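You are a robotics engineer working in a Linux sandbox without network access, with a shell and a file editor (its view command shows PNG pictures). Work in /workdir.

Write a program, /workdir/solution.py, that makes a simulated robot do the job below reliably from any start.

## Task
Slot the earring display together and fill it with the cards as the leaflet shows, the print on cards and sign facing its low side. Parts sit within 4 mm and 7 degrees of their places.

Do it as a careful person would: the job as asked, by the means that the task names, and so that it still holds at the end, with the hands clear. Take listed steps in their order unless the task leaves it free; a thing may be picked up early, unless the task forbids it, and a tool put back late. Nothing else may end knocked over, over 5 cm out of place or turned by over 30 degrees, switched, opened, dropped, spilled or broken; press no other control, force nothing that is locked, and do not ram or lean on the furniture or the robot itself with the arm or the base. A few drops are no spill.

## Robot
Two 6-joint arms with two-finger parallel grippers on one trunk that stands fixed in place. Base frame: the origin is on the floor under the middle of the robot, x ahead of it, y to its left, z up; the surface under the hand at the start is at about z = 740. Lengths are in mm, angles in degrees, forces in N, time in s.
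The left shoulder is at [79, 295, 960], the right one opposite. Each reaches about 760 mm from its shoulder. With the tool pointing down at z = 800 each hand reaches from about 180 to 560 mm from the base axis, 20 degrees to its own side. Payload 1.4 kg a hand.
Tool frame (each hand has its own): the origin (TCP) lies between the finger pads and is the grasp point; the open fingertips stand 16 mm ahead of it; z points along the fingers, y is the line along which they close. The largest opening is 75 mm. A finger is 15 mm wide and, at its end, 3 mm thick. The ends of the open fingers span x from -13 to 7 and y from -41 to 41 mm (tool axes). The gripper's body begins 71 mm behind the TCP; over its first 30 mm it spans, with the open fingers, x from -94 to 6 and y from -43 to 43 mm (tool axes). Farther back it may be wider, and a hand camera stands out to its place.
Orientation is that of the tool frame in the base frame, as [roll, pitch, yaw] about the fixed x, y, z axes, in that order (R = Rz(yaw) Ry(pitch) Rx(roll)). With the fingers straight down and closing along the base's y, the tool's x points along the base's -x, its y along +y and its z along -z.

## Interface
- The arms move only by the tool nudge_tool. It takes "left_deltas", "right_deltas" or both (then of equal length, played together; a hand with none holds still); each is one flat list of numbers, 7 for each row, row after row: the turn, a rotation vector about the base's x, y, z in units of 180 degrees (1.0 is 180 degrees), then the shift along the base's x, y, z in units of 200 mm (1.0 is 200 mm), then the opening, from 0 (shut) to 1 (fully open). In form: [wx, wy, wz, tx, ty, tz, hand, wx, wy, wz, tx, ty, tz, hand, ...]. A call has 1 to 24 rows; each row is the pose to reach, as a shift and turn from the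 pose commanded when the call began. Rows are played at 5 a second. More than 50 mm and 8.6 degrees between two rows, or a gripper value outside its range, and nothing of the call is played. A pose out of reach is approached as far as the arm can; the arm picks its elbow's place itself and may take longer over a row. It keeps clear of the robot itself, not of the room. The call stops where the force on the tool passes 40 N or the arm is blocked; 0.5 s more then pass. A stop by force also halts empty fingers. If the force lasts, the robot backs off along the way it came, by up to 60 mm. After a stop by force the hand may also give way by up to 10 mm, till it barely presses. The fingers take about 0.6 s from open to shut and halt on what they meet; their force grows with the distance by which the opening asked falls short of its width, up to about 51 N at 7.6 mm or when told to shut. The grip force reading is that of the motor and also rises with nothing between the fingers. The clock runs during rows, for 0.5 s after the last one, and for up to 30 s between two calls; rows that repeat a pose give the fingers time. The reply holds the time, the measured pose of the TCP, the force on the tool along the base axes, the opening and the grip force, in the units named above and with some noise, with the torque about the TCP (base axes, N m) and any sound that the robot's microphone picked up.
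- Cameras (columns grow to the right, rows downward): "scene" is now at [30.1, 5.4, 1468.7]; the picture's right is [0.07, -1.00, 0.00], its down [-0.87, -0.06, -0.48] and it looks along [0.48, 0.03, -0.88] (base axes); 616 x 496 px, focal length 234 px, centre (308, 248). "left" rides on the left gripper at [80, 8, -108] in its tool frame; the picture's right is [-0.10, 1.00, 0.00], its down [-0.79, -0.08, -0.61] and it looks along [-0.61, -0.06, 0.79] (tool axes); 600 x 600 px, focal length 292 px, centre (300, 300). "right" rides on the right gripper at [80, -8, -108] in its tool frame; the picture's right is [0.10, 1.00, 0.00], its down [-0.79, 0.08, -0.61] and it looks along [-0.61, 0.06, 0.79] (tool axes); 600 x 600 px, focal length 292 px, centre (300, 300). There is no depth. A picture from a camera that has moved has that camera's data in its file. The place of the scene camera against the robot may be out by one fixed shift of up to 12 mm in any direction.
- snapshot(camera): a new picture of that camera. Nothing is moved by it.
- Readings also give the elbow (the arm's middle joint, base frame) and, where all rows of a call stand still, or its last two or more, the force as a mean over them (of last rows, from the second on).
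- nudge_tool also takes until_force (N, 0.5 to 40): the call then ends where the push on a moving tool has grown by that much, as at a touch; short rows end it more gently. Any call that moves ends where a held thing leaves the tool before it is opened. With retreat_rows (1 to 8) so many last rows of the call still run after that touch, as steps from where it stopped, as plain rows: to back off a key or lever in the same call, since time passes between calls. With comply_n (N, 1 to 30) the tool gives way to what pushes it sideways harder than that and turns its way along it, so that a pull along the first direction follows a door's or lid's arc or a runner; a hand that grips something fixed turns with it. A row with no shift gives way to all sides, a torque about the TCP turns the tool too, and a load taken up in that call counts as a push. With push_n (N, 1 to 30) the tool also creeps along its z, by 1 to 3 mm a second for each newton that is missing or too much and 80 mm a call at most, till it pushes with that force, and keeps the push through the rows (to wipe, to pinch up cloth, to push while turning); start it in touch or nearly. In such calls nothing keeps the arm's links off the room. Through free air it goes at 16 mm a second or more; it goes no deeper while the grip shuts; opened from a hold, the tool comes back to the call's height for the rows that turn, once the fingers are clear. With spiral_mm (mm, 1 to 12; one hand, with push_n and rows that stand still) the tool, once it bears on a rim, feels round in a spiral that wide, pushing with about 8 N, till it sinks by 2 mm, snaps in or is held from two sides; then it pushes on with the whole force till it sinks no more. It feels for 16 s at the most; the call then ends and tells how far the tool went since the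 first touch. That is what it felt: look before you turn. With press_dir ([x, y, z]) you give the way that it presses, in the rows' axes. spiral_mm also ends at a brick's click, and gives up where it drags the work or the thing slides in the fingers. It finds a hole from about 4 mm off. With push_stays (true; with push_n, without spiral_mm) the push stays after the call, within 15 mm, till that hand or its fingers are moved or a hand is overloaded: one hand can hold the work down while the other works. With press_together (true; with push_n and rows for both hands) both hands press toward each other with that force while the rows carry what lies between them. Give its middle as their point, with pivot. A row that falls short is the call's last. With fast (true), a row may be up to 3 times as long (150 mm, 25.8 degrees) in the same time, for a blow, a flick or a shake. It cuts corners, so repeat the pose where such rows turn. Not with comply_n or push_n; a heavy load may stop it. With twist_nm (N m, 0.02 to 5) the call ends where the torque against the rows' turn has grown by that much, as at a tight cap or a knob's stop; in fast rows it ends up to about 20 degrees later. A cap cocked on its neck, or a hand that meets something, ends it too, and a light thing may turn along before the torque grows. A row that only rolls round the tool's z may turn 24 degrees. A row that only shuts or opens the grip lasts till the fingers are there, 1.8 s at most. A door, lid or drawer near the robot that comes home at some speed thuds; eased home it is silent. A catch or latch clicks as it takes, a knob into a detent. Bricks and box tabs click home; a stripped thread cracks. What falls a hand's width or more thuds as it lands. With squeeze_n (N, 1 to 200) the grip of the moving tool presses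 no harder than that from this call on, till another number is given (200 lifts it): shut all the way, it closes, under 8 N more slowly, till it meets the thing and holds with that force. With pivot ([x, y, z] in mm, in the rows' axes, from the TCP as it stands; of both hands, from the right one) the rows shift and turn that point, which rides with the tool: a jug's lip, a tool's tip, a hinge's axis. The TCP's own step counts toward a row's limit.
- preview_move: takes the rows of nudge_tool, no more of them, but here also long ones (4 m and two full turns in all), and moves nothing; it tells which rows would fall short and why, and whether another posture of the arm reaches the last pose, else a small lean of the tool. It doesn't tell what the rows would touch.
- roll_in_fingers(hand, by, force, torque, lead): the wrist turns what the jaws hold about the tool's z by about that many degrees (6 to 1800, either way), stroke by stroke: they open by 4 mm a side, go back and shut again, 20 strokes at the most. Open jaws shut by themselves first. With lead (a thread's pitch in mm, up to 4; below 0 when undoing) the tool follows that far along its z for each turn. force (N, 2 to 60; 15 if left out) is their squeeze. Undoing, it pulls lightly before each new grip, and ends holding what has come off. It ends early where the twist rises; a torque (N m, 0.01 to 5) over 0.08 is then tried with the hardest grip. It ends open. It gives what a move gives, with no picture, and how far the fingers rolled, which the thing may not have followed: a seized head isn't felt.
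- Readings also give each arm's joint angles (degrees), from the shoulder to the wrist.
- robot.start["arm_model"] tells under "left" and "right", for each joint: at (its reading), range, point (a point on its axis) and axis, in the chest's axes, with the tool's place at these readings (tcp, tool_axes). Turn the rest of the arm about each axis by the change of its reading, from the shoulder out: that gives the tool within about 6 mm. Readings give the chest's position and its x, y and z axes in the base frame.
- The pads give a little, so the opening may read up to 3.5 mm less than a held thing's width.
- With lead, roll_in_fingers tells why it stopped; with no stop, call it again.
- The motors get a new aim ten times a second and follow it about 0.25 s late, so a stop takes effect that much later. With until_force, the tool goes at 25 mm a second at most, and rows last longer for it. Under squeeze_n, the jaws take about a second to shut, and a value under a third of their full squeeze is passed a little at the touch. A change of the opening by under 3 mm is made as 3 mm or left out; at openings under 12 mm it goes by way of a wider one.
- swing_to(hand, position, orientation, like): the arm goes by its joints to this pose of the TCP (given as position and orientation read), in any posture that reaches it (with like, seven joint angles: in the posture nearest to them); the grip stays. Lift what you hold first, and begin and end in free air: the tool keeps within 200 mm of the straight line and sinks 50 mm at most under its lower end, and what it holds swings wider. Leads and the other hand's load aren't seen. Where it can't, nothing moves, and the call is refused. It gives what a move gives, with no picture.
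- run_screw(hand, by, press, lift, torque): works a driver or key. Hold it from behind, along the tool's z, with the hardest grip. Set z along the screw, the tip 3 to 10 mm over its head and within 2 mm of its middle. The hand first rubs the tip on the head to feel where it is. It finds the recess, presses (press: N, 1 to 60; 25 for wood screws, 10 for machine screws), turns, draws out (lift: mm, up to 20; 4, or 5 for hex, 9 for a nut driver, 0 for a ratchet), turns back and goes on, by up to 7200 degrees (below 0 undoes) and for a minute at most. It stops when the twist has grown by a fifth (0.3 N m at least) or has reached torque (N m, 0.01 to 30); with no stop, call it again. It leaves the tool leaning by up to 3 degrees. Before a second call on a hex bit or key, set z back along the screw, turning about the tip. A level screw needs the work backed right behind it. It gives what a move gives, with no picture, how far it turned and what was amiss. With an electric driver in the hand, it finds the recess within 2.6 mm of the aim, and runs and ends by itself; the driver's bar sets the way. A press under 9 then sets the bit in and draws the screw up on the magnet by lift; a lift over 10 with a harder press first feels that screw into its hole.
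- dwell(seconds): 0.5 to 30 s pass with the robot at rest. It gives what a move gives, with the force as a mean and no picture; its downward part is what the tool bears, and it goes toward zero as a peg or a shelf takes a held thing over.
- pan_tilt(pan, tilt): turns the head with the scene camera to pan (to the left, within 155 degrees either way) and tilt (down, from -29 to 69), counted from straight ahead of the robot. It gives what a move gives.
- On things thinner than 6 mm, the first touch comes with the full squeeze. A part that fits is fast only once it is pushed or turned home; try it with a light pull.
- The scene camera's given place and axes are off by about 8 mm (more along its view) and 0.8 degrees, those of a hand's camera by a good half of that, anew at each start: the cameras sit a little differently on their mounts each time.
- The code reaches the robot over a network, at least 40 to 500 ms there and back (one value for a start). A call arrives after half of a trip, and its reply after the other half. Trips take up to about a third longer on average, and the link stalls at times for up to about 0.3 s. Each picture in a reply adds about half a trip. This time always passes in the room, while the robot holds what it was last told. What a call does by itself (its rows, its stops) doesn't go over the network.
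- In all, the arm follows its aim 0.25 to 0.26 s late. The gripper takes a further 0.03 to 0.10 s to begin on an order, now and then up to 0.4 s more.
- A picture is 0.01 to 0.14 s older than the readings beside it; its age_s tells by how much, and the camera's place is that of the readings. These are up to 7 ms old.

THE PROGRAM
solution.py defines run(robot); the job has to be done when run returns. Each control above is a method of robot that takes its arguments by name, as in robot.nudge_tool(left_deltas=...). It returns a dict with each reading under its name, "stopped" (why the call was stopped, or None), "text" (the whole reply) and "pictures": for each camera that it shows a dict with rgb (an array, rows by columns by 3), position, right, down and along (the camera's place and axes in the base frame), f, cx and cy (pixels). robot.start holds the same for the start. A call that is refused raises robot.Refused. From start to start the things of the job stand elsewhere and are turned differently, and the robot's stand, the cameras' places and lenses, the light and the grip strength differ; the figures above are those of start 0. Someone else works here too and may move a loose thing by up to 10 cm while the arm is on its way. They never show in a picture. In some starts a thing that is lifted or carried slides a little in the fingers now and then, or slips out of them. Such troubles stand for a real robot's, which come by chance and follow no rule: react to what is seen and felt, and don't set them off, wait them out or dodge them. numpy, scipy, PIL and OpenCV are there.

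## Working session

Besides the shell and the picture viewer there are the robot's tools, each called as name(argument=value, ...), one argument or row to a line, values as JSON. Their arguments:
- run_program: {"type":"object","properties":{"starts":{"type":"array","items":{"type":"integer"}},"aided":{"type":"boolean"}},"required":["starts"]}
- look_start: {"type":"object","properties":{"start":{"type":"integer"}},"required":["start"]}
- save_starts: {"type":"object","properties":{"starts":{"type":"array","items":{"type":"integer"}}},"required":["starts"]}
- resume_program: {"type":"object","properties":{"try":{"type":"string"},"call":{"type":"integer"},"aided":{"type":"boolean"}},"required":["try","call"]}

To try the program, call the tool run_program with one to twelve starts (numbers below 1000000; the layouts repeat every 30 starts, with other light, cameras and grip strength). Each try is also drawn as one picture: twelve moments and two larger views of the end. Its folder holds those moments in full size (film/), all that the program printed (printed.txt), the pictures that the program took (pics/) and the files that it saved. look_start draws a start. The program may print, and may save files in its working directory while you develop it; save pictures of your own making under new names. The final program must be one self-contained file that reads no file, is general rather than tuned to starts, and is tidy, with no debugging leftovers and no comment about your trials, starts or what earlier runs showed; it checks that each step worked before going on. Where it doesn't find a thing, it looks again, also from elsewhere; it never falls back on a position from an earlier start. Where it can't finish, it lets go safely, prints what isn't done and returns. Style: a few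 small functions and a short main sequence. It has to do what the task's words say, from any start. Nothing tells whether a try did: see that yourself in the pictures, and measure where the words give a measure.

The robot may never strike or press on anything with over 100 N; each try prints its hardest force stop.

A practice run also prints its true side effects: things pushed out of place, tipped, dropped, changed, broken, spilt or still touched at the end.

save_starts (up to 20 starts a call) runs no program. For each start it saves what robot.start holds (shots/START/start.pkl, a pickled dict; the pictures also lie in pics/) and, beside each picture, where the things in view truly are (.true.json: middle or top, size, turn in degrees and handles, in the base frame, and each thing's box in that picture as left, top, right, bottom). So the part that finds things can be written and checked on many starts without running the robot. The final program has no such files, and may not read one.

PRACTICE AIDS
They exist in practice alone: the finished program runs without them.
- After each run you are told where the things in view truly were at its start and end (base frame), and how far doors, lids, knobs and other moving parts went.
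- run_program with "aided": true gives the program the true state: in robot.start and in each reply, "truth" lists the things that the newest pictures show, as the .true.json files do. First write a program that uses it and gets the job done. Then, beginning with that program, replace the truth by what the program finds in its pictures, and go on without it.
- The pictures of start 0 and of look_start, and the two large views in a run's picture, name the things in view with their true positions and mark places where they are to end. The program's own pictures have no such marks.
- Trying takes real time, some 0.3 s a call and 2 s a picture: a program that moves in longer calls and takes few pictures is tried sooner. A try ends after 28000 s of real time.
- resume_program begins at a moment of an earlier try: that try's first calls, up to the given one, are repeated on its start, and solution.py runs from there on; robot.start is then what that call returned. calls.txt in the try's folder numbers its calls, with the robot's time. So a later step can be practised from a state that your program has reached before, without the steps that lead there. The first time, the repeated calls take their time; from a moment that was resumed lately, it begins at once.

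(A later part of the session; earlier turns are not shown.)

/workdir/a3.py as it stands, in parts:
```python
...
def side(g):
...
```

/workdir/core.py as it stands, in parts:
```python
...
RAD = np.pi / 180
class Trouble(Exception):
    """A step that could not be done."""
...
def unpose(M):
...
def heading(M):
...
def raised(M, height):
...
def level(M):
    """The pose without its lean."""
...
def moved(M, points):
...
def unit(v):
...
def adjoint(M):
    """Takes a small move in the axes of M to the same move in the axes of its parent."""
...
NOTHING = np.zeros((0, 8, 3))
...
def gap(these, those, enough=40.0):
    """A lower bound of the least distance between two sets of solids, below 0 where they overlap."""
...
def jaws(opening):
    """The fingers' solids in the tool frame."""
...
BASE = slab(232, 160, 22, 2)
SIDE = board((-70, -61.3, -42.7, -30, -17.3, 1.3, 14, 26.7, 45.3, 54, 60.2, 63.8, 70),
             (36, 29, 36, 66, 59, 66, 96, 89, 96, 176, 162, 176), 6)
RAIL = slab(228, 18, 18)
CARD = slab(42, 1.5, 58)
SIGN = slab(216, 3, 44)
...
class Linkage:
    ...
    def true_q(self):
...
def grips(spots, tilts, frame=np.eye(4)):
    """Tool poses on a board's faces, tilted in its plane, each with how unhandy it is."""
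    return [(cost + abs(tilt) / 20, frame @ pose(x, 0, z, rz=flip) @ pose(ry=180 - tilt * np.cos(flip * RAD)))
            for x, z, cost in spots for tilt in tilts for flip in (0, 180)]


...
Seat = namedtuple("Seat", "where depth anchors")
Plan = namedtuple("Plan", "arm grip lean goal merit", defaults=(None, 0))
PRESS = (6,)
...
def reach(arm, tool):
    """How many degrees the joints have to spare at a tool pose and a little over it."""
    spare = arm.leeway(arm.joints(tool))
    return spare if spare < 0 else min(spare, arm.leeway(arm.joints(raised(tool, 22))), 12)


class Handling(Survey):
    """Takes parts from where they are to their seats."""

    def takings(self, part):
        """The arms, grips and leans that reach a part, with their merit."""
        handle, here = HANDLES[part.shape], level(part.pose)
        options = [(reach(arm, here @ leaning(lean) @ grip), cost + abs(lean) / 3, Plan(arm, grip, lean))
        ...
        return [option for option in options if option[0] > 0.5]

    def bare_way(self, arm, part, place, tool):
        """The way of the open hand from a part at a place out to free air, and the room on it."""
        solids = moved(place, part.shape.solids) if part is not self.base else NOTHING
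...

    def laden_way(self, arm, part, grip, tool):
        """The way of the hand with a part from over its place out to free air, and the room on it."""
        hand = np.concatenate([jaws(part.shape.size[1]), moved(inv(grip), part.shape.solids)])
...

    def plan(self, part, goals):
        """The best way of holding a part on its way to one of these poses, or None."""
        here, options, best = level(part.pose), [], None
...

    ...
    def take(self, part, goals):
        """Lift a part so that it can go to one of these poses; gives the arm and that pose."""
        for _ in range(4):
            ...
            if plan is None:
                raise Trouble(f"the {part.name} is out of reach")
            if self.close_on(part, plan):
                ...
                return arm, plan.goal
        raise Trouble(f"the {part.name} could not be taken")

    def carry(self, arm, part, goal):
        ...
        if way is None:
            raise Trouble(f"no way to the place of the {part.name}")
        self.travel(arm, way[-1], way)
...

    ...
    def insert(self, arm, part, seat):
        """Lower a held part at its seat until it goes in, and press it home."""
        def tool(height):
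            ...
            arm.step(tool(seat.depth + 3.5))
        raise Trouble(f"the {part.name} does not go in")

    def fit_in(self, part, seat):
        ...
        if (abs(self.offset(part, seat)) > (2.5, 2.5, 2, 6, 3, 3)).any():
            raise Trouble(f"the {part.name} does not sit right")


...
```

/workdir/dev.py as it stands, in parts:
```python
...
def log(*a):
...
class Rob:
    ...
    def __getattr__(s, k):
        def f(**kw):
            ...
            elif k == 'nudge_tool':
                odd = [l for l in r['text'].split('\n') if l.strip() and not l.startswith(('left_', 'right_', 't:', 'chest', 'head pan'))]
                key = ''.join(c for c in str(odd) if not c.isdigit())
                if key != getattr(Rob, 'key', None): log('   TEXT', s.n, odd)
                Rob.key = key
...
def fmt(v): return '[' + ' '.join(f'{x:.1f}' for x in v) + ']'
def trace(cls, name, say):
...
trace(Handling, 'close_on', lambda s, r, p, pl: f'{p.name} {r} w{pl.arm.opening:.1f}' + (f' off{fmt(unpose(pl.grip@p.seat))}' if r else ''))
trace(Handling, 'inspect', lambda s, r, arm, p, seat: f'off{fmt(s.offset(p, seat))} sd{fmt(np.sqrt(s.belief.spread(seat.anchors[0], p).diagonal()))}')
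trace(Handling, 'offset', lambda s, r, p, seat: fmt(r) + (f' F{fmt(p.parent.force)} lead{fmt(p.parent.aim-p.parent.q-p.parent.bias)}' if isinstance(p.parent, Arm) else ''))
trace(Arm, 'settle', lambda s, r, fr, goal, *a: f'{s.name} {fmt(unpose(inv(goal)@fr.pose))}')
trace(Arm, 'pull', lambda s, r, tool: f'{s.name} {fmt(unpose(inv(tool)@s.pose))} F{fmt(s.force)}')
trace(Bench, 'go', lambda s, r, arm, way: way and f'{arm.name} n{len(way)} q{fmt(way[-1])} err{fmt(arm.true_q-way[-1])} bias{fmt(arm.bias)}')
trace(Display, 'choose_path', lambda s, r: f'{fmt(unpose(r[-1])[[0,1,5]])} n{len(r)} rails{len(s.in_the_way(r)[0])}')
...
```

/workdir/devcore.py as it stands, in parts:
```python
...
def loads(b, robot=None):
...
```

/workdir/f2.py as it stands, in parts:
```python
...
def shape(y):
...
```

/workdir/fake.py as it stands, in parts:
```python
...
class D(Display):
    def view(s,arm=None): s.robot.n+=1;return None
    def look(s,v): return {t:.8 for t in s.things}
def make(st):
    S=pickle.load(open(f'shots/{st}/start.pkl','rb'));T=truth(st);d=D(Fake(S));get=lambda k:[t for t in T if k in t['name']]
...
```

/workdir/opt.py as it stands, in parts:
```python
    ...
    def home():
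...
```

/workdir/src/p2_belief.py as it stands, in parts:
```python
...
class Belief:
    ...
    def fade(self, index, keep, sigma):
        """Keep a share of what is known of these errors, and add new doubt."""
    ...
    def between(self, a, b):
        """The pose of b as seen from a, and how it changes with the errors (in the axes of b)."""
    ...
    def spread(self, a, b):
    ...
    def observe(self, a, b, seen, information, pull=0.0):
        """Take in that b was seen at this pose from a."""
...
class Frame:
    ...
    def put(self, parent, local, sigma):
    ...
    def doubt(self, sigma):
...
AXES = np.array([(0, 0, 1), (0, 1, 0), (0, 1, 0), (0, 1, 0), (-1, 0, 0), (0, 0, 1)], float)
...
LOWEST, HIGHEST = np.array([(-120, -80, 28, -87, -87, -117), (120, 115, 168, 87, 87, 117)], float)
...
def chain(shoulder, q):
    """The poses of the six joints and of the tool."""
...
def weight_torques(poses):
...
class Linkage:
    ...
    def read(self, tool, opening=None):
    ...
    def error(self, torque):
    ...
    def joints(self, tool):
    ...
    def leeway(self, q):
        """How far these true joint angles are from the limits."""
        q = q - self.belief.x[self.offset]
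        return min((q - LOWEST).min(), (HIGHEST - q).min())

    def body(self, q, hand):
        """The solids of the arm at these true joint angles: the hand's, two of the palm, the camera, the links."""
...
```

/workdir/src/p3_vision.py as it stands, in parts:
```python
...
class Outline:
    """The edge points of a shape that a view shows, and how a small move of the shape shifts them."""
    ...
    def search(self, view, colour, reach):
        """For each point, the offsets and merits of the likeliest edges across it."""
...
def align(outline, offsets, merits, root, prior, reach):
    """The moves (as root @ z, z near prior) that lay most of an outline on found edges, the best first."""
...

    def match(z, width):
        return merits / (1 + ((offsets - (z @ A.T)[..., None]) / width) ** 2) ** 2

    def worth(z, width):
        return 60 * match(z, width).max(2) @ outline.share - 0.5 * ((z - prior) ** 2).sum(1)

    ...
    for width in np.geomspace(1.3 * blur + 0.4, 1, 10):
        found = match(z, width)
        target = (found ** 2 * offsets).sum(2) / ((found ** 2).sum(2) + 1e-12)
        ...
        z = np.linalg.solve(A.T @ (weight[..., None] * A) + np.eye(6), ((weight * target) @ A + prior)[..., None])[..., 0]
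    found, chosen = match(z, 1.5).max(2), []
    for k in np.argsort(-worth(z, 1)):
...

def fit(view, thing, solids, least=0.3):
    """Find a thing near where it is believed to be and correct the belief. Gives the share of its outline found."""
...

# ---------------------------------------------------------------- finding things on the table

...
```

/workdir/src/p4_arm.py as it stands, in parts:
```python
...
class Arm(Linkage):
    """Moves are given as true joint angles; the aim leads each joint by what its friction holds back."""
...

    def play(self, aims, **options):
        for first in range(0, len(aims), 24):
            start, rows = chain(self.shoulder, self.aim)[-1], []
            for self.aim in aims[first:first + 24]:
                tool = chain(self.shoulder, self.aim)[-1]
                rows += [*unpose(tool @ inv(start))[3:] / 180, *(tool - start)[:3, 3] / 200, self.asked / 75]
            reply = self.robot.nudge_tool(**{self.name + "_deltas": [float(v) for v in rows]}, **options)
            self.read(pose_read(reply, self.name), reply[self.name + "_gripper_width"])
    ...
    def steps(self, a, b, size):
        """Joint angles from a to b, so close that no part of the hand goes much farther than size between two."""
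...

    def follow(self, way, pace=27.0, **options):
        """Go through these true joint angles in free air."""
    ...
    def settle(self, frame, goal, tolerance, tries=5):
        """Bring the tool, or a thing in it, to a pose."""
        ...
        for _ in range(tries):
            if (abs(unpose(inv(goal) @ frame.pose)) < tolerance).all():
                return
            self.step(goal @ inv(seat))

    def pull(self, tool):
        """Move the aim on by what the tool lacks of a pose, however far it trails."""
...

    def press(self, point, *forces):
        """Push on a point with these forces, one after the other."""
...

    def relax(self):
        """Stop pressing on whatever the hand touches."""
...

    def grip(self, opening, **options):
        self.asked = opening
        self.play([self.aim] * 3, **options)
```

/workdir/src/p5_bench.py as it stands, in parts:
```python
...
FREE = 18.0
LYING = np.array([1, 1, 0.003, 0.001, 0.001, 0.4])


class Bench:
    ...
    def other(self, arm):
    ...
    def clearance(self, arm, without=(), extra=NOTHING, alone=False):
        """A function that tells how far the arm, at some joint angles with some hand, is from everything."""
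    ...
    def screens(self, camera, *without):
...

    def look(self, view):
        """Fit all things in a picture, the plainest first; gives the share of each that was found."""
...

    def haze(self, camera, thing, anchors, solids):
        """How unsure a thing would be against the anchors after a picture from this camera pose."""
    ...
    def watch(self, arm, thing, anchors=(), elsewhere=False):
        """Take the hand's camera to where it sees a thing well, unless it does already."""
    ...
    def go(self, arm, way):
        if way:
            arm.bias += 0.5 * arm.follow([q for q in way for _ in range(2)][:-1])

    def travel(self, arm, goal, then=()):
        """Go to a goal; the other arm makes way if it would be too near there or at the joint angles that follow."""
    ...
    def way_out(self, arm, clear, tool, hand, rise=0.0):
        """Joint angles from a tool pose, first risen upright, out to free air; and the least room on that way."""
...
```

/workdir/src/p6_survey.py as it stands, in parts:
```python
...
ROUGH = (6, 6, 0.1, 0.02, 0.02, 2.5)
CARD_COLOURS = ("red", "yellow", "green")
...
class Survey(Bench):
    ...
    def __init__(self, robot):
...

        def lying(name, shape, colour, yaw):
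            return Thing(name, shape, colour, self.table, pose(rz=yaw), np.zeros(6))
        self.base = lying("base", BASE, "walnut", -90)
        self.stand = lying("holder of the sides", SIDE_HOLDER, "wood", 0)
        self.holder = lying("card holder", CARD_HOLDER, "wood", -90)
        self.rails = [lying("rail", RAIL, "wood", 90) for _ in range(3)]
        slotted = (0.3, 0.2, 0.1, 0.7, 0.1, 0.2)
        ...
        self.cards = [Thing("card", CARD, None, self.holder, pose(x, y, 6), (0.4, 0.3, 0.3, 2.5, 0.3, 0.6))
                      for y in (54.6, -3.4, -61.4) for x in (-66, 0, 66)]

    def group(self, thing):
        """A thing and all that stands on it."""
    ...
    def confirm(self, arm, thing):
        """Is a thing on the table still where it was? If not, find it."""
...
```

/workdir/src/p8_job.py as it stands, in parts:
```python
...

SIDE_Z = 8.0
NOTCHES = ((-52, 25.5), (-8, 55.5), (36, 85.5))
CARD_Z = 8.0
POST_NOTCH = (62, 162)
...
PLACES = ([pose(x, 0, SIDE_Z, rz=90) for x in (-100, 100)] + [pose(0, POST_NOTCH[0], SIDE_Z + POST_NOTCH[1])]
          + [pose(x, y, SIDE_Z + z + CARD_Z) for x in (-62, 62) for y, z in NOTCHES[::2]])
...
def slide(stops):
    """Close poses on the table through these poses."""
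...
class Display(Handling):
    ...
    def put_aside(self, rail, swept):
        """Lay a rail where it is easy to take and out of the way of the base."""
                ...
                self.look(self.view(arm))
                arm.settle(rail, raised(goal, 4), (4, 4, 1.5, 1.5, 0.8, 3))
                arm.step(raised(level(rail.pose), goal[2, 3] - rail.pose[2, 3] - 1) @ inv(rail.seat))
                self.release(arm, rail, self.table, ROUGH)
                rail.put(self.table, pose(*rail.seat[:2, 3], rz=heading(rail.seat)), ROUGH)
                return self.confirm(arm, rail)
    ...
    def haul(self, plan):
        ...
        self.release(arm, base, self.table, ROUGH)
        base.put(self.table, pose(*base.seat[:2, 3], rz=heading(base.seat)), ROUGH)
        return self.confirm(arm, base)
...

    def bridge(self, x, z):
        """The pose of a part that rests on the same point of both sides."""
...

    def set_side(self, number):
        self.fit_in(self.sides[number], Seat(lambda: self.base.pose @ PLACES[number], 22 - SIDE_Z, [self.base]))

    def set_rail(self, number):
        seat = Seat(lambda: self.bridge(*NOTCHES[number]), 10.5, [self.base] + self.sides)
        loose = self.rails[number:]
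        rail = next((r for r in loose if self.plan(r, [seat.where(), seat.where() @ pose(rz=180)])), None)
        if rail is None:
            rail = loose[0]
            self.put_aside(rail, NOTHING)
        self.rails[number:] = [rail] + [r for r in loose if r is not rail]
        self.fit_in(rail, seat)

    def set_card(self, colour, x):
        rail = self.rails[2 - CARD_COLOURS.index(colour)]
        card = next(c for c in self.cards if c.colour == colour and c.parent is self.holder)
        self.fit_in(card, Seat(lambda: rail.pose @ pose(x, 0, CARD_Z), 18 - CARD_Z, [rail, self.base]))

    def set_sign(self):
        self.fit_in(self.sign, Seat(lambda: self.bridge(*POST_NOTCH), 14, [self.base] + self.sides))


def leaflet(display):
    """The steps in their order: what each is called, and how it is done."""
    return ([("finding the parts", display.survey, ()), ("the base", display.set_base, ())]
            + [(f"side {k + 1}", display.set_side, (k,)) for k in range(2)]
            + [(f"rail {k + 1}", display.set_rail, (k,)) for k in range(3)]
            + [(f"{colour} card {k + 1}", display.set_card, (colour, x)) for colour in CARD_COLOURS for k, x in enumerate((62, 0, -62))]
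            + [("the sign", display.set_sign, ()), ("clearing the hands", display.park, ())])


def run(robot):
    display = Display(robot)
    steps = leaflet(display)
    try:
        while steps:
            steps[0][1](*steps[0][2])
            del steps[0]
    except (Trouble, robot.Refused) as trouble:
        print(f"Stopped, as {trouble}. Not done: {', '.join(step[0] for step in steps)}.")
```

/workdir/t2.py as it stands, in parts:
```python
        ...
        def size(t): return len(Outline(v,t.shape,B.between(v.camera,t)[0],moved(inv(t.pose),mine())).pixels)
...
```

run_program(
  starts=[0],
)

```text
start 0: the program ran to its end; ended at 75 s after 36 calls; force stops 0; side effects: none; picture: runs/019_start0/film.png
truly, at the start (base frame, mm): display base middle [545.0, -68.0, 751.0], turned 180.0 degrees; stepped side middle [492.0, -315.0, 834.0], turned -119.0 degrees; stepped side middle [467.0, -361.0, 834.0], turned -119.0 degrees; slotted rail middle [368.0, 364.0, 749.0], turned 31.0 degrees; slotted rail middle [291.0, -85.0, 749.0], turned -82.0 degrees; slotted rail middle [366.0, -6.0, 749.0], turned -96.0 degrees; green earring card middle [510.0, 166.0, 775.0], turned -104.0 degrees; green earring card middle [471.0, 244.0, 775.0], turned -104.0 degrees; green earring card middle [550.0, 88.0, 775.0], turned -104.0 degrees; yellow earring card middle [438.0, 116.0, 775.0], turned -104.0 degrees; yellow earring card middle [583.0, 215.0, 775.0], turned -104.0 degrees; yellow earring card middle [527.0, 230.0, 775.0], turned -104.0 degrees; red earring card middle [567.0, 151.0, 775.0], turned -104.0 degrees; red earring card middle [494.0, 102.0, 775.0], turned -104.0 degrees; red earring card middle [454.0, 180.0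, 775.0], turned -104.0 degrees; card holder middle [514.0, 165.0, 748.0], turned -104.0 degrees
truly, at the end (base frame, mm): display base middle [545.0, -68.0, 751.0], turned 180.0 degrees; stepped side middle [492.0, -315.0, 834.0], turned -119.0 degrees; stepped side middle [467.0, -361.0, 834.0], turned -119.0 degrees; slotted rail middle [368.0, 364.0, 749.0], turned 31.0 degrees; slotted rail middle [291.0, -85.0, 749.0], turned -82.0 degrees; slotted rail middle [366.0, -6.0, 749.0], turned -96.0 degrees; green earring card middle [510.0, 166.0, 775.0], turned -104.0 degrees; green earring card middle [471.0, 244.0, 775.0], turned -104.0 degrees; green earring card middle [550.0, 88.0, 775.0], turned -104.0 degrees; yellow earring card middle [438.0, 116.0, 775.0], turned -104.0 degrees; yellow earring card middle [583.0, 215.0, 775.0], turned -104.0 degrees; yellow earring card middle [527.0, 230.0, 775.0], turned -104.0 degrees; red earring card middle [567.0, 151.0, 775.0], turned -104.0 degrees; red earring card middle [494.0, 102.0, 775.0], turned -104.0 degrees; red earring card middle [454.0, 180.0, 775.0], turned -104.0 degrees; giftbox middle [515.0, 485.0, 748.0], turned -87.0 degrees
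```

```bash
cd /workdir && grep -v TEXT runs/019_start0/log.txt | tr -s ' ' | cut -c1-260
```

```text
3 76 [0.0 0.0 -0.3 -0.2 -0.1 -0.1] []
3 80 [0.1 0.0 -0.2 -0.5 -0.1 -0.1] []
3 83 [0.1 0.1 -0.4 0.0 -0.2 0.3] []
3 86 [0.1 0.1 -0.3 -0.1 -0.2 0.3] []
3 89 [0.2 -0.0 -0.1 -1.9 -0.2 0.2] []
 back [0.1 -0.1 1.1 -1.7 -0.2 0.3]
4 76 [0.2 -0.2 0.2 -2.1 -0.7 1.8] []
4 80 [0.1 -0.2 -0.3 -0.7 -0.7 1.2] []
4 83 [0.1 -0.4 -0.0 -2.9 -0.9 3.1] []
4 86 [0.1 -0.6 0.3 -2.5 -0.9 3.0] []
4 89 [0.4 -3.3 6.0 -18.1 -2.0 15.3] []
 back [0.9 -0.4 -1.0 0.9 -1.4 0.6]
5 106 [-0.3 0.4 0.3 -0.6 0.6 -0.9] []
5 110 [-0.3 0.3 0.3 -0.7 0.6 -0.9] []
5 113 [-0.3 0.3 0.5 -0.9 0.6 -0.7] []
5 116 [-0.3 0.3 0.8 -1.0 0.5 -0.7] []
5 119 [-0.5 0.3 0.8 -1.0 0.7 -1.9] []
 back [-0.2 0.4 -0.2 0.1 0.1 0.3]
5 -106 [0.1 0.1 0.1 0.2 -0.4 0.3] []
5 -110 [0.0 -0.0 0.1 0.3 -0.3 -0.1] []
5 -113 [0.1 0.0 0.1 0.2 -0.1 0.1] []
5 -116 [0.0 0.0 0.2 0.2 -0.1 -0.0] []
5 -119 [0.5 -0.0 0.3 0.1 -0.6 1.7] []
 back [0.3 0.1 -0.4 0.7 -0.1 0.7]
2 34 [-0.2 -0.4 0.5 -0.3 0.0 0.2] []
2 30 [-0.2 -0.3 0.3 -0.3 0.1 0.1] []
2 27 [-0.1 0.3 -0.7 0.3 -0.1 0.1] []
2 24 [-0.2 0.4 -1.3 0.4 0.1 0.2] []
2 21 [-0.2 2.0 -3.7 2.0 0.1 0.1] []
2 18 [-0.2 2.2 -4.3 2.4 0.1 0.2] []
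 back [-0.1 -0.1 -0.5 0.0 0.0 -0.2]
```

```bash
cd /workdir
python3 - <<'E'
s=open('src/p4_arm.py').read()
s=s.replace('''            for self.aim in aims[first:first + 24]:
''','''            for self.aim in np.clip(aims[first:first + 24], LOWEST - (0, 0, 7, 0, 0, 0), HIGHEST):
''')
a=s.index('    def follow(self');b=s.index('    def pull(self')
s=s[:a]+'''    def aim_for(self, q):
        return q - self.error(weight_torques(chain(self.shoulder, q))) + self.bias

    def learn(self, short):
        """Lead the joints by what they fell short, as far as that shows at the tool."""
        poses = chain(self.shoulder, self.q)
        effect = np.array([adjoint(inv(poses[-1]) @ M)[:, 3:] @ axis for M, axis in zip(poses, AXES)]) * (1, 1, 1, 3, 3, 3)
        self.bias += np.linalg.solve(effect @ effect.T + 4 * np.eye(6), effect @ effect.T @ short)

    def follow(self, way, pace=27.0):
        """Go through these true joint angles in free air."""
        aims, last, lead = [], self.aim, np.clip(self.aim - self.q - self.bias, -self.FRICTION, self.FRICTION)
        for before, q in zip([self.true_q] + way, way):
            lead = np.clip(lead + 3 * (q - before), -self.FRICTION, self.FRICTION)
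            aim = self.aim_for(q) + lead
            aims += self.steps(last, aim, pace)
            last = aim
        if len(aims) > 2:
            aims.insert(-1, (aims[-2] + 2 * aims[-1]) / 3)
        self.play(aims + [last])
        self.learn(0.5 * (way[-1] - self.true_q))

    def alight(self, tool):
        """Come down to a tool pose with every joint arriving from a fixed side, so that its friction repeats."""
        goal = self.joints(tool)
        down = goal - self.joints(raised(tool, 6))
        sense = np.where(down < -0.02, -1, 1)
        aim = self.aim_for(goal) + sense * self.FRICTION
        back = aim - down - sense * (2 * self.FRICTION + 0.25)
        self.play(self.steps(self.aim, back, 16) + [back, aim - down, aim - down / 2, aim, aim])
        self.learn(0.85 * (goal - self.true_q))

    def hover(self, frame, goal, tolerance):
        """Bring the tool, or a thing in it, to a pose from which it can sink straight down."""
        for _ in range(5):
            self.alight(goal if frame is self else goal @ inv(frame.seat))
            off = unpose(frame.pose @ inv(goal) @ pose(*goal[:3, 3]))
            if (abs(np.r_[off[:3] - goal[:3, 3], off[3:]]) < tolerance).all():
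                return

'''+s[b:]
a=s.index('    def press(self');b=s.index('    def relax')
s=s[:a]+'''    def press(self, point, force):
        """Press straight down on a point, with a force."""
        poses = chain(self.root.pose, self.true_q)
        torque = np.array([np.cross(point - M[:3, 3], (0, 0, -force)) @ M[:3, :3] @ axis for M, axis in zip(poses, AXES)])
        lead = torque / 1000 / self.STIFFNESS
        aim = self.q + self.bias + lead + np.clip(lead, -self.FRICTION, self.FRICTION)
        self.play(self.steps(self.aim, aim, 12) + [aim])
        self.belief.fade(self.slack, 1, self.SLACK / 2)

'''+s[b:]
s=s.replace('''            off = unpose(frame.pose @ inv(goal) @ pose(*goal[:3, 3]))
            if (abs(np.r_[off[:3] - goal[:3, 3], off[3:]]) < tolerance).all():
                return
''','''            if (abs(unpose(inv(goal) @ frame.pose)) < tolerance).all():
                return
''').replace('''    def hover(self, frame, goal, tolerance):
        """Bring the tool, or a thing in it, to a pose from which it can sink straight down."""
        for _ in range(5):
            self.alight(goal if frame is self else goal @ inv(frame.seat))
            if (abs(unpose(inv(goal) @ frame.pose)) < tolerance).all():
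''','''    def hover(self, goal, grip, tolerance):
        """Bring what the tool has or will have in a grip to a pose, from which it can sink straight down."""
        for _ in range(5):
            self.alight(goal @ grip)
            if (abs(unpose(inv(goal) @ self.pose @ inv(grip))) < tolerance).all():
''')
s=s.replace('''    def grip(self, opening, **options):
        self.asked = opening
        self.play([self.aim] * 3, **options)''','''    def grip(self, opening):
        self.asked = opening
        self.play([self.aim] * 3)''').replace("def play(self, aims, **options):","def play(self, aims):").replace("for v in rows]}, **options)","for v in rows]})")
open('src/p4_arm.py','w').write(s)

s=open('src/p3_vision.py').read()
a=s.index('def fit(');b=s.index('# ---------------------------------------------------------------- finding things on the table')
s=s[:a]+'''Match = namedtuple("Match", "quality surprise seen information pull")


def match(view, thing, solids, loose=0.0):
    """The best place for a thing's outline near where it is believed to be, or None if it is not in view."""
    root = np.linalg.cholesky(thing.belief.spread(view.camera, thing) + np.diag(np.square(loose) + np.full(6, 1e-6)))

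    def refine(seen, total, limit):
        outline = Outline(view, thing.shape, seen, solids)
        if len(outline.pixels) >= 6:
            reach = np.clip(np.ceil(3 * norm(outline.rates @ root, axis=1).max() + 1), 3, limit)
            for z, found, target in align(outline, *outline.search(view, thing.colour, reach), root, -total, reach):
                if limit > 3:
                    yield from refine(seen @ pose(*(root @ z)), total + z, 20 if reach > 40 else 6 if reach > 6 else 3)
                else:
                    weight, information = outline.information(found)
                    yield Match(found @ outline.share, (total + z) @ (total + z), seen, information, outline.rates.T @ (weight * target))
    matches = refine(thing.belief.between(view.camera, thing)[0], np.zeros(6), 100)
    return max(matches, key=lambda m: 120 * m.quality - m.surprise, default=None)


def fit(view, thing, solids, least=0.3, loose=None):
    """Correct the belief by a thing's outline, and give the share of it that was found.

    Where that is poor, the thing may have shifted by about loose.
    """
    solids = moved(inv(thing.pose), solids)
    best = match(view, thing, solids)
    if best is None:
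        return None
    if loose is not None and (best.quality < 0.6 or best.surprise > 25):
        wider = match(view, thing, solids, loose)
        if wider and wider.quality > 0.45 and 120 * (wider.quality - best.quality) - wider.surprise + best.surprise > 16:
            thing.doubt(loose)
            best = wider
    if best.quality < least or best.surprise > 50:
        return 0.0
    thing.belief.observe(view.camera, thing, best.seen, best.information, best.pull)
    return best.quality


'''+s[b:]
s=s.replace('''    def match(z, width):
        return merits''','''    def agreement(z, width):
        return merits''').replace("60 * match(z, width)","60 * agreement(z, width)").replace("found = match(z, width)","found = agreement(z, width)").replace("found, chosen = match(z, 1.5)","found, chosen = agreement(z, 1.5)")
open('src/p3_vision.py','w').write(s)

s=open('src/p5_bench.py').read()
s=s.replace('''LYING = np.array([1, 1, 0.003, 0.001, 0.001, 0.4])
''','''# how far a thing may shift at a touch: on the table, in the fingers, and in a slot
LYING = np.array([1, 1, 0.003, 0.001, 0.001, 0.4])
PINCHED = np.array([0.6, 0.1, 0.6, 0.2, 0.8, 0.15])
SLOTTED = {SIDE: np.array([0.2, 0.15, 0.3, 0.9, 0.2, 0.1]), RAIL: np.array([0.6, 0.2, 0.5, 0.6, 0.25, 0.1]),
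           CARD: np.array([0.3, 0.2, 0.3, 1.5, 0.3, 0.4]), SIGN: np.array([0.6, 0.3, 0.3, 1.0, 0.15, 0.15])}
''')
a=s.index('    def look(self');b=s.index('    def haze')
s=s[:a]+'''    def slack(self, thing):
        return LYING if thing.parent is self.table else PINCHED if thing.parent in self.arms else SLOTTED.get(thing.shape, LYING)

    def touch(self, bearer, hard=1.0):
        """Allow for a thing, and all that stands on it, having shifted a little."""
        for thing in self.things:
            if thing.bearer is bearer:
                self.belief.fade(thing.index, 1 if thing is bearer else 0.9, self.slack(thing) * (hard if thing is bearer else 1))

    def look(self, view):
        """Fit all things in a picture, the surest and plainest first; gives the share of each that was found."""
        def plain(thing):
            outline = Outline(view, thing.shape, inv(view.camera.pose) @ thing.pose, NOTHING)
            return thing.parent is self.table, len(outline.pixels) * thing.shape.size[1] * (3 if thing.shape is BASE else 1)
        for arm in self.arms:
            if view.camera is arm.camera and arm.opening > 25 and not arm.held:
                fit(view, arm.fingers, NOTHING, 0.6)
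        for thing in self.things:
            if thing.parent is self.table:
                thing.doubt(LYING * (0.2 if thing.shape is BASE else 0.5))
        return {thing: fit(view, thing, self.screens(view.camera), loose=4 * self.slack(thing))
                for thing in sorted(self.things, key=plain, reverse=True) if thing.colour}

'''+s[b:]
s=s.replace("arm.bias += 0.5 * arm.follow([q for q in way for _ in range(2)][:-1])","arm.follow([q for q in way for _ in range(2)][:-1])")
open('src/p5_bench.py','w').write(s)
E
cat > src/p7_handling.py <<'E'


# ---------------------------------------------------------------- taking and setting in parts

def grips(spots, tilts, frame=np.eye(4)):
    """Tool poses on a board's faces, tilted in its plane, each with how unhandy it is."""
    return [(cost + abs(tilt) / 20, frame @ pose(x, 0, z, rz=flip) @ pose(ry=180 - tilt * np.cos(flip * RAD)))
            for x, z, cost in spots for tilt in tilts for flip in (0, 180)]


# how a part is held: the grips, how the hand may lean out of its plane, and the fingers' gap, open and shut
Handle = namedtuple("Handle", "grips leans opening width")
HANDLES = {
    SIDE: Handle(grips([(22, 88, 0), (25, 95, 0.5), (15, 82, 0.5), (32, 86, 0.5)], (25, 32, 39, 46, 53)), (0,), 20, 6),
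    RAIL: Handle(grips([(x, z, abs(x) / 25 + z - 20) for x in (0, -30, 30, -60, 60) for z in (20, 23)], (0, -15, 15, -28, 28, -40, 40)),
                 (0, -8, 8, -16, 16, -24, 24), 32, 18),
    CARD: Handle(grips([(0, 59, 0)], (0, -10, 10, -20, 20, -30, 30)), (0, -3, 3), 14, 1.5),
    SIGN: Handle(grips([(x, 42, abs(x) / 25) for x in (0, -25, 25, -50, 50)], (0, -12, 12, -24, 24, -36, 36, -48, 48)), (0,), 16, 3),
    BASE: Handle([grip for end in (0, 180) for grip in grips([(x, 29, abs(x) / 40) for x in (0, -40, 40)], (0, -20, 20, -35, 35),
                                                             pose(rz=end) @ pose(112, rz=90))], (0,), 22, 12.5)}
Plan = namedtuple("Plan", "arm grip lean goal merit", defaults=(None, 0))
# where to try a part next that has not gone in, along and across its slot
NUDGES = [(0, 0), (0, 0), (0, 0.8), (0, -0.8), (1.2, 0), (-1.2, 0), (0, 1.6), (0, -1.6)] * 2


class Seat:
    """Where a part belongs: on one thing or across two, how deep it sinks there, and with what force."""

    def __init__(self, bearers, place, depth, force):
        self.bearers, self.place, self.depth, self.force = bearers, place, depth, force
        self.parent = bearers[0] if len(bearers) == 1 else bearers[0].parent
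        self.anchors = list({self.parent.bearer, *bearers})

    @property
    def pose(self):
        if len(self.bearers) == 1:
            return self.parent.pose @ self.place
        a, b = ((side.pose @ self.place)[:3, 3] for side in self.bearers)
        along = unit(b - a)
        across = unit(np.cross(self.parent.pose[:3, 2], along))
        return np.r_[np.c_[along, across, np.cross(along, across), (a + b) / 2], [(0, 0, 0, 1)]]

    def offset(self, part):
        return unpose(inv(self.pose) @ part.pose)

    def height(self, part):
        """How far the higher end of a part is from being home."""
        off = self.offset(part)
        return off[2] + abs(off[4]) * RAD * min(part.shape.size[0] / 2, 100)

    def holds(self, part):
        return abs(self.height(part)) < 2.6 and (abs(self.offset(part)) < (3, 2.5, 2.5, 6, 3, 3)).all()


def leaning(lean):
    return pose(z=9, rx=lean) @ pose(z=-9)


def reach(arm, tool):
    """How many degrees the joints have to spare at a tool pose and a little over it."""
    spare = arm.leeway(arm.joints(tool))
    return spare if spare < 0 else min(spare, arm.leeway(arm.joints(raised(tool, 22))), 12)


class Handling(Survey):
    """Takes parts from where they are to their seats."""

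    def takings(self, part, shift=np.eye(4)):
        """The arms, grips and leans that reach a part, with what they have to spare and how unhandy they are."""
        handle, here = HANDLES[part.shape], shift @ level(part.pose)
        options = [(reach(arm, here @ leaning(lean) @ grip), cost + abs(lean) / 3, Plan(arm, grip, lean))
                   for arm in self.arms for cost, grip in handle.grips for lean in handle.leans]
        return [option for option in options if option[0] > 0.5]

    def bare_way(self, arm, part, place, tool):
        """The way of the open hand from a part at a place out to free air, and the room on it."""
        solids = moved(place, part.shape.solids) if part is not self.base else NOTHING
        clear = self.clearance(arm, [part], solids, alone=True)
        return self.way_out(arm, clear, tool, jaws(HANDLES[part.shape].opening))

    def laden_way(self, arm, part, grip, tool):
        """The way of the hand with a part from over its place out to free air, and the room on it."""
        hand = np.concatenate([jaws(part.shape.size[1]), moved(inv(grip), part.shape.solids)])
        return self.way_out(arm, self.clearance(arm, [part], alone=True), tool, hand, 20)

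    def plan(self, part, goals):
        """The best way of holding a part on its way to one of these poses, or None."""
        here, options, best = level(part.pose), [], None
        for spare, cost, plan in self.takings(part):
            for goal in goals:
                least = min(spare, reach(plan.arm, goal @ plan.grip))
                if least > 0.5:
                    options.append(plan._replace(goal=goal, merit=least / 2 - cost))
        for plan in sorted(options, key=lambda option: -option.merit):
            arm, grip, lean, goal, merit = plan
            room, tool, need = 8, here @ leaning(lean) @ grip, max(best.merit - merit, 0) if best else 0
            for way, *where in ((self.bare_way, here, tool), (self.bare_way, goal, goal @ grip),
                                (self.laden_way, grip, tool), (self.laden_way, grip, goal @ grip)):
                if room > need:
                    room = min(room, way(arm, part, *where)[1])
            if room > need:
                best = plan._replace(merit=merit + room)
        return best

    def withdraw(self, arm, part):
        """Open the fingers and take them away from a part."""
        arm.grip(HANDLES[part.shape].opening)
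        way = self.bare_way(arm, part, part.pose, arm.pose)[0]
        arm.follow(way[1:] if way else [arm.joints(raised(arm.pose, height)) for height in (10, 25, 40)], pace=16)
        arm.claim = NOTHING

    def close_on(self, part, plan):
        """Put the fingers round a part and shut them; False if it is not there."""
        arm, grip, handle, bearer = plan.arm, leaning(plan.lean) @ plan.grip, HANDLES[part.shape], part.bearer
        way = self.bare_way(arm, part, level(part.pose), level(part.pose) @ grip)[0]
        if way is None:
            return False
        arm.grip(handle.opening)
        self.travel(arm, way[-1], way)
        if not self.confirm(arm, bearer):
            return False
        way = self.bare_way(arm, part, level(part.pose), level(part.pose) @ grip)[0] or way
        if len(way) > 4:
            arm.follow(way[:2:-1], pace=16)
            if not self.confirm(arm, bearer):
                return False
        over = arm.tool(way[2])[:3, 3] - arm.tool(way[0])[:3, 3]
        arm.hover(pose(*over) @ level(part.pose), grip, (1.5, 1.0, 2.5, 1, 1, 1))
        arm.pull(level(part.pose) @ grip)
        if (arm.pose @ inv(grip) - part.pose)[2, 3] > 1.5:
            arm.pull(level(part.pose) @ grip)
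        off = unpose(grip @ inv(arm.pose) @ level(part.pose)) * (1, 0, 1, 0, 1, 0)
        arm.grip(0)
        self.touch(bearer, 4)
        if not max(handle.width - 2.5, 0.3) < arm.opening < handle.width + 1.5:
            self.withdraw(arm, part)
            return False
        part.put(arm, inv(plan.grip) @ pose(*off), 1.3 * PINCHED)
        arm.held = part
        return True

    def take(self, part, goals):
        """Lift a part so that it can go to one of these poses; gives the arm and that pose."""
        for _ in range(4):
            plan = self.plan(part, goals())
            if plan is None:
                raise Trouble(f"the {part.name} is out of reach")
            if self.close_on(part, plan):
                arm = plan.arm
                rise = [arm.joints(raised(arm.pose, height)) for height in (4, 10)]
                arm.follow(rise + (self.laden_way(arm, part, inv(part.seat), arm.pose)[0] or []), pace=12)
                return arm, plan.goal
        raise Trouble(f"the {part.name} could not be taken")

    def carry(self, arm, part, goal):
        """Bring a held part to a little over a pose."""
        grip = inv(part.seat)
        way = self.laden_way(arm, part, grip, goal @ grip)[0]
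        if way is None:
            raise Trouble(f"no way to the place of the {part.name}")
        self.travel(arm, way[-1], way)
        arm.claim = arm.body(way[-1], arm.hand)
        arm.follow(way[::-1], pace=16)
        part.doubt(3 * PINCHED)

    def release(self, arm, part, parent, sigma):
        arm.relax()
        part.put(parent, inv(parent.pose) @ part.pose, sigma)
        arm.held = None
        self.withdraw(arm, part)

    def inspect(self, arm, part):
        """See from both hands how a part stands on the display or to it."""
        self.touch(self.base, 0.7)
        part.doubt(self.slack(part))
        return [self.look(self.view(eye))[part] or 0 for eye in (self.other(arm), arm)]

    def press_home(self, arm, part, seat):
        """Press a part that has entered its seat until it is seen to be home."""
        for force in (seat.force, 1.8 * seat.force):
            arm.press(part.pose[:3, 3], force)
            arm.press(part.pose[:3, 3], 1)
            self.inspect(arm, part)
            if seat.height(part) < 2.2:
                return True
        return False

    def insert(self, arm, part, seat):
        """Lower a held part at its seat until it goes in, and press it home."""
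        tolerance = (0.7, 0.5, 2.5, 1.0, 0.6, 60 / part.shape.size[0])
        for attempt, nudge in enumerate(NUDGES):
            if attempt % 4 == 0:
                self.watch(self.other(arm), part, seat.anchors, elsewhere=attempt > 0)
                self.inspect(arm, part)
            arm.hover(seat.pose @ pose(*nudge, seat.depth + 5), inv(part.seat), 3)
            self.inspect(arm, part)
            arm.hover(seat.pose @ pose(*nudge, seat.depth + 4), inv(part.seat), tolerance)
            arm.pull(seat.pose @ pose(*nudge, seat.depth - 8) @ inv(part.seat))
            seat.offset(part)
            arm.press(part.pose[:3, 3], 3)
            if seat.offset(part)[2] < seat.depth - (5.5 if part.shape is RAIL else 3.5) and self.press_home(arm, part, seat):
                return
            arm.relax()
            arm.follow([arm.joints(raised(arm.pose, height)) for height in np.linspace(3, seat.depth + 7 - seat.offset(part)[2], 3)], pace=10)
        raise Trouble(f"the {part.name} does not go in")

    def fit_in(self, part, seat):
        turns = (0, 180) if part.shape is RAIL else (0,)
        arm, goal = self.take(part, lambda: [seat.pose @ pose(rz=turn) for turn in turns])
        if goal[:3, 0] @ seat.pose[:3, 0] < 0:
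            part.put(arm, part.seat @ pose(rz=180), 1.3 * PINCHED)
        self.carry(arm, part, raised(seat.pose, seat.depth - 5))
        self.insert(arm, part, seat)
        self.release(arm, part, seat.parent, 1.5 * SLOTTED[part.shape])
        self.seats[part] = seat
        self.inspect(arm, part)
        self.mend(part)

    def mend(self, part):
        """Press a part home again if it does not sit right."""
        seat = self.seats[part]
        for _ in range(3):
            if seat.holds(part):
                return
            plan = self.plan(part, [seat.pose])
            if plan and self.close_on(part, plan):
                plan.arm.claim = plan.arm.solids
                self.watch(self.other(plan.arm), part, seat.anchors)
                self.press_home(plan.arm, part, seat)
                self.release(plan.arm, part, seat.parent, 1.5 * SLOTTED[part.shape])
                self.inspect(plan.arm, part)
        if not seat.holds(part):
            raise Trouble(f"the {part.name} does not sit right")
E
python3 - <<'E'
s=open('src/p8_job.py').read()
s=s.replace('''SIDE_Z = 8.0
NOTCHES = ((-52, 25.5), (-8, 55.5), (36, 85.5))''','''SIDE_Z = 7.5
NOTCHES = ((-52, 25), (-8, 55), (36, 85))''')
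s=s.replace('''                arm.settle(rail, raised(goal, 4), (4, 4, 1.5, 1.5, 0.8, 3))
                arm.step(raised(level(rail.pose), goal[2, 3] - rail.pose[2, 3] - 1) @ inv(rail.seat))
''','''                arm.hover(raised(goal, 5), inv(rail.seat), (4, 4, 2.5, 1.5, 0.8, 3))
                arm.pull(raised(arm.pose, goal[2, 3] - rail.pose[2, 3] - 2))
''')
a=s.index('    def bridge(');b=s.index('def leaflet(')
s=s[:a]+'''    def set_side(self, number):
        self.fit_in(self.sides[number], Seat([self.base], PLACES[number], 22 - SIDE_Z, 11))

    def set_rail(self, number):
        y, z = NOTCHES[number]
        seat, loose = Seat(self.sides, pose(y, 0, z), 11, 6), self.rails[number:]
        rail = next((r for r in loose if self.plan(r, [seat.pose, seat.pose @ pose(rz=180)])), None)
        if rail is None:
            rail = loose[0]
            self.put_aside(rail, NOTHING)
        self.rails[number:] = [rail] + [r for r in loose if r is not rail]
        self.fit_in(rail, seat)
        for part in self.seats:
            self.mend(part)

    def draw_holder(self):
        """Draw the card holder a little nearer, by one of its cards, if some of them are hard to reach."""
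        def ease(shift):
            return min(max((spare / 2 - cost for spare, cost, _ in self.takings(card, shift)), default=-20) for card in self.cards[:6:2] + self.cards[5:6])
        holder, card = self.holder, self.cards[4]
        shifts = [pose(far * np.cos(turn * RAD), far * np.sin(turn * RAD)) for far in (18, 28, 38) for turn in range(120, 241, 15)]
        shifts = [shift for shift in shifts if gap(moved(shift, holder.solids), self.solids(*self.group(holder))) > 12]
        shift = max([np.eye(4)] + shifts, key=lambda s: min(ease(s), 2.5) - norm(s[:3, 3]) / 25)
        plan = self.plan(card, [shift @ level(card.pose)]) if shift[:3, 3].any() else None
        slot, place = card.local, shift @ holder.pose
        if plan and self.close_on(card, plan):
            for step in slide([holder.pose, place]) + [place] * 3:
                if step is not place or norm((card.pose - place @ slot)[:2, 3]) > 3:
                    plan.arm.pull(step @ slot @ inv(card.seat))
            holder.put(self.table, self.lying(card.pose @ inv(slot)), ROUGH)
            plan.arm.relax()
            card.put(holder, slot, SLOTTED[CARD])
            plan.arm.held = None
            self.withdraw(plan.arm, card)
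            self.confirm(plan.arm, holder)

    def set_card(self, colour, x):
        rail = self.rails[2 - CARD_COLOURS.index(colour)]
        seat = Seat([rail], pose(x, 0, CARD_Z), 18 - CARD_Z, 5)
        cards = [card for card in self.cards if card.colour == colour and card.parent is self.holder]
        plans = [(self.plan(card, [seat.pose]), card) for card in cards]
        self.fit_in(max(plans, key=lambda p: p[0].merit if p[0] else -99)[1], seat)

    def set_sign(self):
        self.fit_in(self.sign, Seat(self.sides, pose(POST_NOTCH[0], 0, POST_NOTCH[1]), 14, 5))


'''+s[b:]
s=s.replace('''for k in range(3)]
            + [(f"{colour}''','''for k in range(3)] + [("drawing the cards near", display.draw_holder, ())]
            + [(f"{colour}''')
s=s.replace("rail.put(self.table, pose(*rail.seat[:2, 3], rz=heading(rail.seat)), ROUGH)","rail.put(self.table, self.lying(rail.pose), ROUGH)").replace("base.put(self.table, pose(*base.seat[:2, 3], rz=heading(base.seat)), ROUGH)","base.put(self.table, self.lying(base.pose), ROUGH)")
open('src/p8_job.py','w').write(s)
s=open('src/p6_survey.py').read()
s=s.replace('''        def lying(name, shape, colour, yaw):''','''        def loose(name, shape, colour, yaw):''').replace('= lying("','= loose("').replace('[lying("','[loose("')
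s=s.replace('''    def group(self, thing):''','''    def lying(self, place):
        """A pose laid flat on the table, as seen from the table."""
        place = inv(self.table.pose) @ place
        return pose(*place[:2, 3], rz=heading(place))

    def group(self, thing):''')
s=s.replace('''for y in (54.6, -3.4, -61.4) for x in (-66, 0, 66)]
''','''for y in (54.6, -3.4, -61.4) for x in (-66, 0, 66)]
        self.seats = {}
''')
open('src/p6_survey.py','w').write(s)
s=open('src/p2_belief.py').read()
s=s.replace('''        return min((q - LOWEST).min(), (HIGHEST - q).min())''','''        return min(((q - LOWEST) * (1, 1, 0.6, 1, 1, 1)).min(), (HIGHEST - q).min())''')
open('src/p2_belief.py','w').write(s)

s=open('dev.py').read()
a=s.index("trace(Handling, 'inspect'");b=s.index("trace(Arm, 'pull'")
s=s[:a]+'''_off = Seat.offset
def soff(s, part):
    r = _off(s, part); a = part.parent; who = sys._getframe(1).f_code.co_name
    if who in ('insert', 'holds'): log(f'   {who} {part.name} off{fmt(r)}' + (f' F{fmt(a.force)}' if isinstance(a, Arm) else ''))
    return r
Seat.offset = soff
_h = Seat.height
def sh(s, part):
    r = _h(s, part)
    if sys._getframe(1).f_code.co_name == 'press_home': log(f'   pressed h{r:.1f} off{fmt(_off(s, part))}')
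    return r
Seat.height = sh
_al = Arm.alight
def al(s, tool):
    _al(s, tool); s.errs = getattr(s, 'errs', 0) + 1
Arm.alight = al
def hov(s, r, goal, grip, tol):
    n, s.errs = s.errs, 0
    return f'{s.name} n{n} {fmt(unpose(inv(goal)@s.pose@inv(grip)))}'
trace(Arm, 'hover', hov)
'''+s[b:]
s=s.replace("""trace(Arm, 'pull', lambda s, r, tool: f'{s.name} {fmt(unpose(inv(tool)@s.pose))} F{fmt(s.force)}')""","""trace(Arm, 'pull', lambda s, r, tool: sys._getframe(2).f_code.co_name in ('haul', 'draw_holder') and f'{s.name} {fmt(unpose(inv(tool)@s.pose))} F{fmt(s.force)}')""")
s=s.replace("""f'{arm.name} n{len(way)} q{fmt(way[-1])} err{fmt(arm.true_q-way[-1])} bias{fmt(arm.bias)}')""","""f'{arm.name} n{len(way)} q{way[-1].round().astype(int).tolist()}' + (f' err{fmt(arm.true_q-way[-1])} bias{fmt(arm.bias)}' if abs(arm.true_q-way[-1]).max() > 1.2 or abs(arm.bias).max() > 1 else ''))""")
s=s.replace("""('left_', 'right_', 't:', 'chest', 'head pan')""","""('left_', 'right_', 't:', 'chest', 'head pan', 'left joints', 'right joints')""").replace("getattr(Rob, 'key', None)","getattr(Rob, 'key', '[]')")
open('dev.py','w').write(s)
s=open('fake.py').read()
s=s.replace('''def make(st):''','''    def insert(s,arm,part,seat):
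        s.watch(s.other(arm),part,seat.anchors);arm.follow([arm.joints(seat.pose@inv(part.seat))]);s.robot.t+=20
Arm.alight=lambda s,tool:(s.follow([s.joints(tool)]),setattr(s,'errs',1))
_grip=Arm.grip
def grip(s,o):
    _grip(s,o)
    if o==0: s.opening=s.asked=HANDLES[sys._getframe(1).f_locals['part'].shape].width
Arm.grip=grip
def make(st):''')
open('fake.py','w').write(s)
E
./mk.sh "STOP=99" && (OMP_NUM_THREADS=1 timeout 570 python3 fake.py 2>&1 | cut -c1-330)
```

```text
0 site[306.2 -62.5 -89.2] t1085 cpu50 hauls1 aside2 []
1 site[344.6 -58.3 -79.6] t1085 cpu51 hauls1 aside2 []
2 site[346.3 -9.2 -103.9] t1144 cpu56 hauls1 aside2 []
3 site[389.0 12.1 -86.4] t483 cpu39 hauls1 aside1 ['red card 2: no free way for the left arm']
4 site[290.6 -3.0 -90.5] t723 cpu40 hauls1 aside3 ['red card 3: no free way for the left arm']
5 site[320.5 -96.9 -95.2] t1090 cpu49 hauls1 aside1 []
6 site[311.9 -1.1 -89.5] t795 cpu47 hauls1 aside3 ['yellow card 2: no free way for the left arm']
7 site[325.2 -38.2 -90.2] t425 cpu33 hauls1 aside1 ['rail 3: no free way for the left arm']
8 site[358.4 -48.6 -86.7] t1070 cpu51 hauls1 aside1 []
9 site[389.0 12.1 -86.4] t1082 cpu57 hauls1 aside1 []
10 site[349.6 -57.2 -100.9] t1068 cpu53 hauls1 aside2 []
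11 site[311.9 -1.1 -89.5] t992 cpu55 hauls2 aside3 ['green card 1: no free way for the left arm']
12 site[360.4 -32.8 -119.9] t1057 cpu54 hauls1 aside2 []
13 site[395.9 -23.3 -81.0] t296 cpu214 hauls1 aside-1 ['rail 3: there is no room to put a rail aside']
14 site[358.4 -48.6 -86.7] t874 cpu39 hauls1 aside0 ['green card 2: no free way for the left arm', 'green card 3: no free way for the left arm']
15 site[325.2 -38.2 -90.2] t928 cpu47 hauls1 aside3 ['green card 1: no free way for the left arm']
16 site[329.7 36.1 -82.1] t662 cpu42 hauls1 aside3 ['red card 3: no free way for the left arm']
17 site[367.0 -11.4 -119.5] t1044 cpu55 hauls1 aside2 []
18 site[318.8 -4.5 -84.1] t683 cpu43 hauls1 aside3 ['red card 3: no free way for the left arm']
```

```bash
cd /workdir && cat > x.py <<'E'
from fake import *
devcore.LOGF=open('/dev/null','w')
def dbg(st):
    d=D.__new__(D);d.__dict__.update(loads(open(f'v/fake{st}.z','rb').read()))
    L=open(f'v/fake{st}.txt').read().split('\n');print(st,[l[:90] for l in L[-4:]])
    for a in d.arms: print('  ',a.name,a.true_q.round(),a.held and a.held.name,round(d.clearance(a)(a.true_q,a.hand),1),round(d.clearance(a,alone=True)(a.true_q,a.hand),1))
for st in (3,4,6,7,11,14,15): dbg(st)
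E
python3 x.py
```

```text
3 [' 183 t471 hover left n1 [0.0 -0.0 -0.0 0.0 0.0 0.0]', ' 185 t473 close_on red card True w1.5 off[-0.0 0.0 0.0 0.0 0.0 0.0]', ' 188 t483 go right n1 q[-55, -8, 98, 72, 0, 0]', '']
   left [-11.  34.  91.  51.  -9.  66.] red card 24.0 24.0
   right [-55.  -8.  98.  72.  -0.  -0.] None 50.0 50.0
4 [' 290 t710 hover left n1 [-0.0 -0.0 0.0 0.0 0.0 0.0]', ' 292 t713 close_on red card True w1.5 off[-0.0 0.0 -0.0 0.0 0.0 0.0]', ' 295 t723 go right n1 q[-55, -8, 98, 72, 0, 0]', '']
   left [-27.  64.  38.  75.  -0.  90.] red card 24.0 24.0
   right [-55.  -8.  98.  72.   0.  -0.] None 50.0 50.0
6 [' 320 t778 hover left n1 [0.0 0.0 0.0 0.0 0.0 0.0]', ' 322 t781 close_on yellow card True w1.5 off[0.0 0.0 -0.0 0.0 0.0 0.0]', ' 325 t795 go right n1 q[-55, -8, 98, 72, 0, 0]', '']
   left [-32.  39.  72.  68.   0.  69.] yellow card 20.5 20.5
   right [-55.  -8.  98.  72.   0.  -0.] None 50.0 50.0
7 [' 151 t417 go left n1 q[-9, 73, 34, 49, -3, 98]', ' 155 t420 hover left n1 [-0.0 0.0 0.0 0.0 0.0 0.0]', ' 157 t422 close_on rail True w18.0 off[-0.0 0.0 -0.0 0.0 0.0 0.0]', '']
   left [-9. 71. 39. 46. -4. 98.] rail 32.8 32.8
   right [-55.  -8.  98.  72.  -0.   0.] None 50.0 50.0
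11 [' 368 t978 hover left n1 [-0.0 0.0 -0.0 0.0 0.0 0.0]', ' 370 t980 close_on green card True w1.5 off[0.0 0.0 -0.0 0.0 0.0 0.0]', ' 373 t992 go right n1 q[-55, -8, 98, 72, 0, 0]', '']
   left [-25.  54.  58.  68.   0.  82.] green card 26.0 26.0
   right [-55.  -8.  98.  72.   0.   0.] None 50.0 50.0
14 ['STEP clearing the hands', ' 291 t865 go left n1 q[55, -8, 98, 72, 0, 0]', ' 293 t874 go right n1 q[-55, -8, 98, 72, 0, 0]', '']
   left [-60.  54.  50.  67.  -5.  27.] None 16.3 16.3
   right [-55.  -8.  98.  72.   0.   0.] None 50.0 50.0
15 [' 364 t915 hover left n1 [-0.0 0.0 -0.0 0.0 0.0 0.0]', ' 366 t917 close_on green card True w1.5 off[-0.0 0.0 -0.0 0.0 0.0 0.0]', ' 369 t928 go right n1 q[-55, -8, 98, 72, 0, 0]', '']
   left [-22.  38.  86.  56.   0.  47.] green card 26.0 26.0
   right [-55.  -8.  98.  72.   0.  -0.] None 50.0 50.0
```

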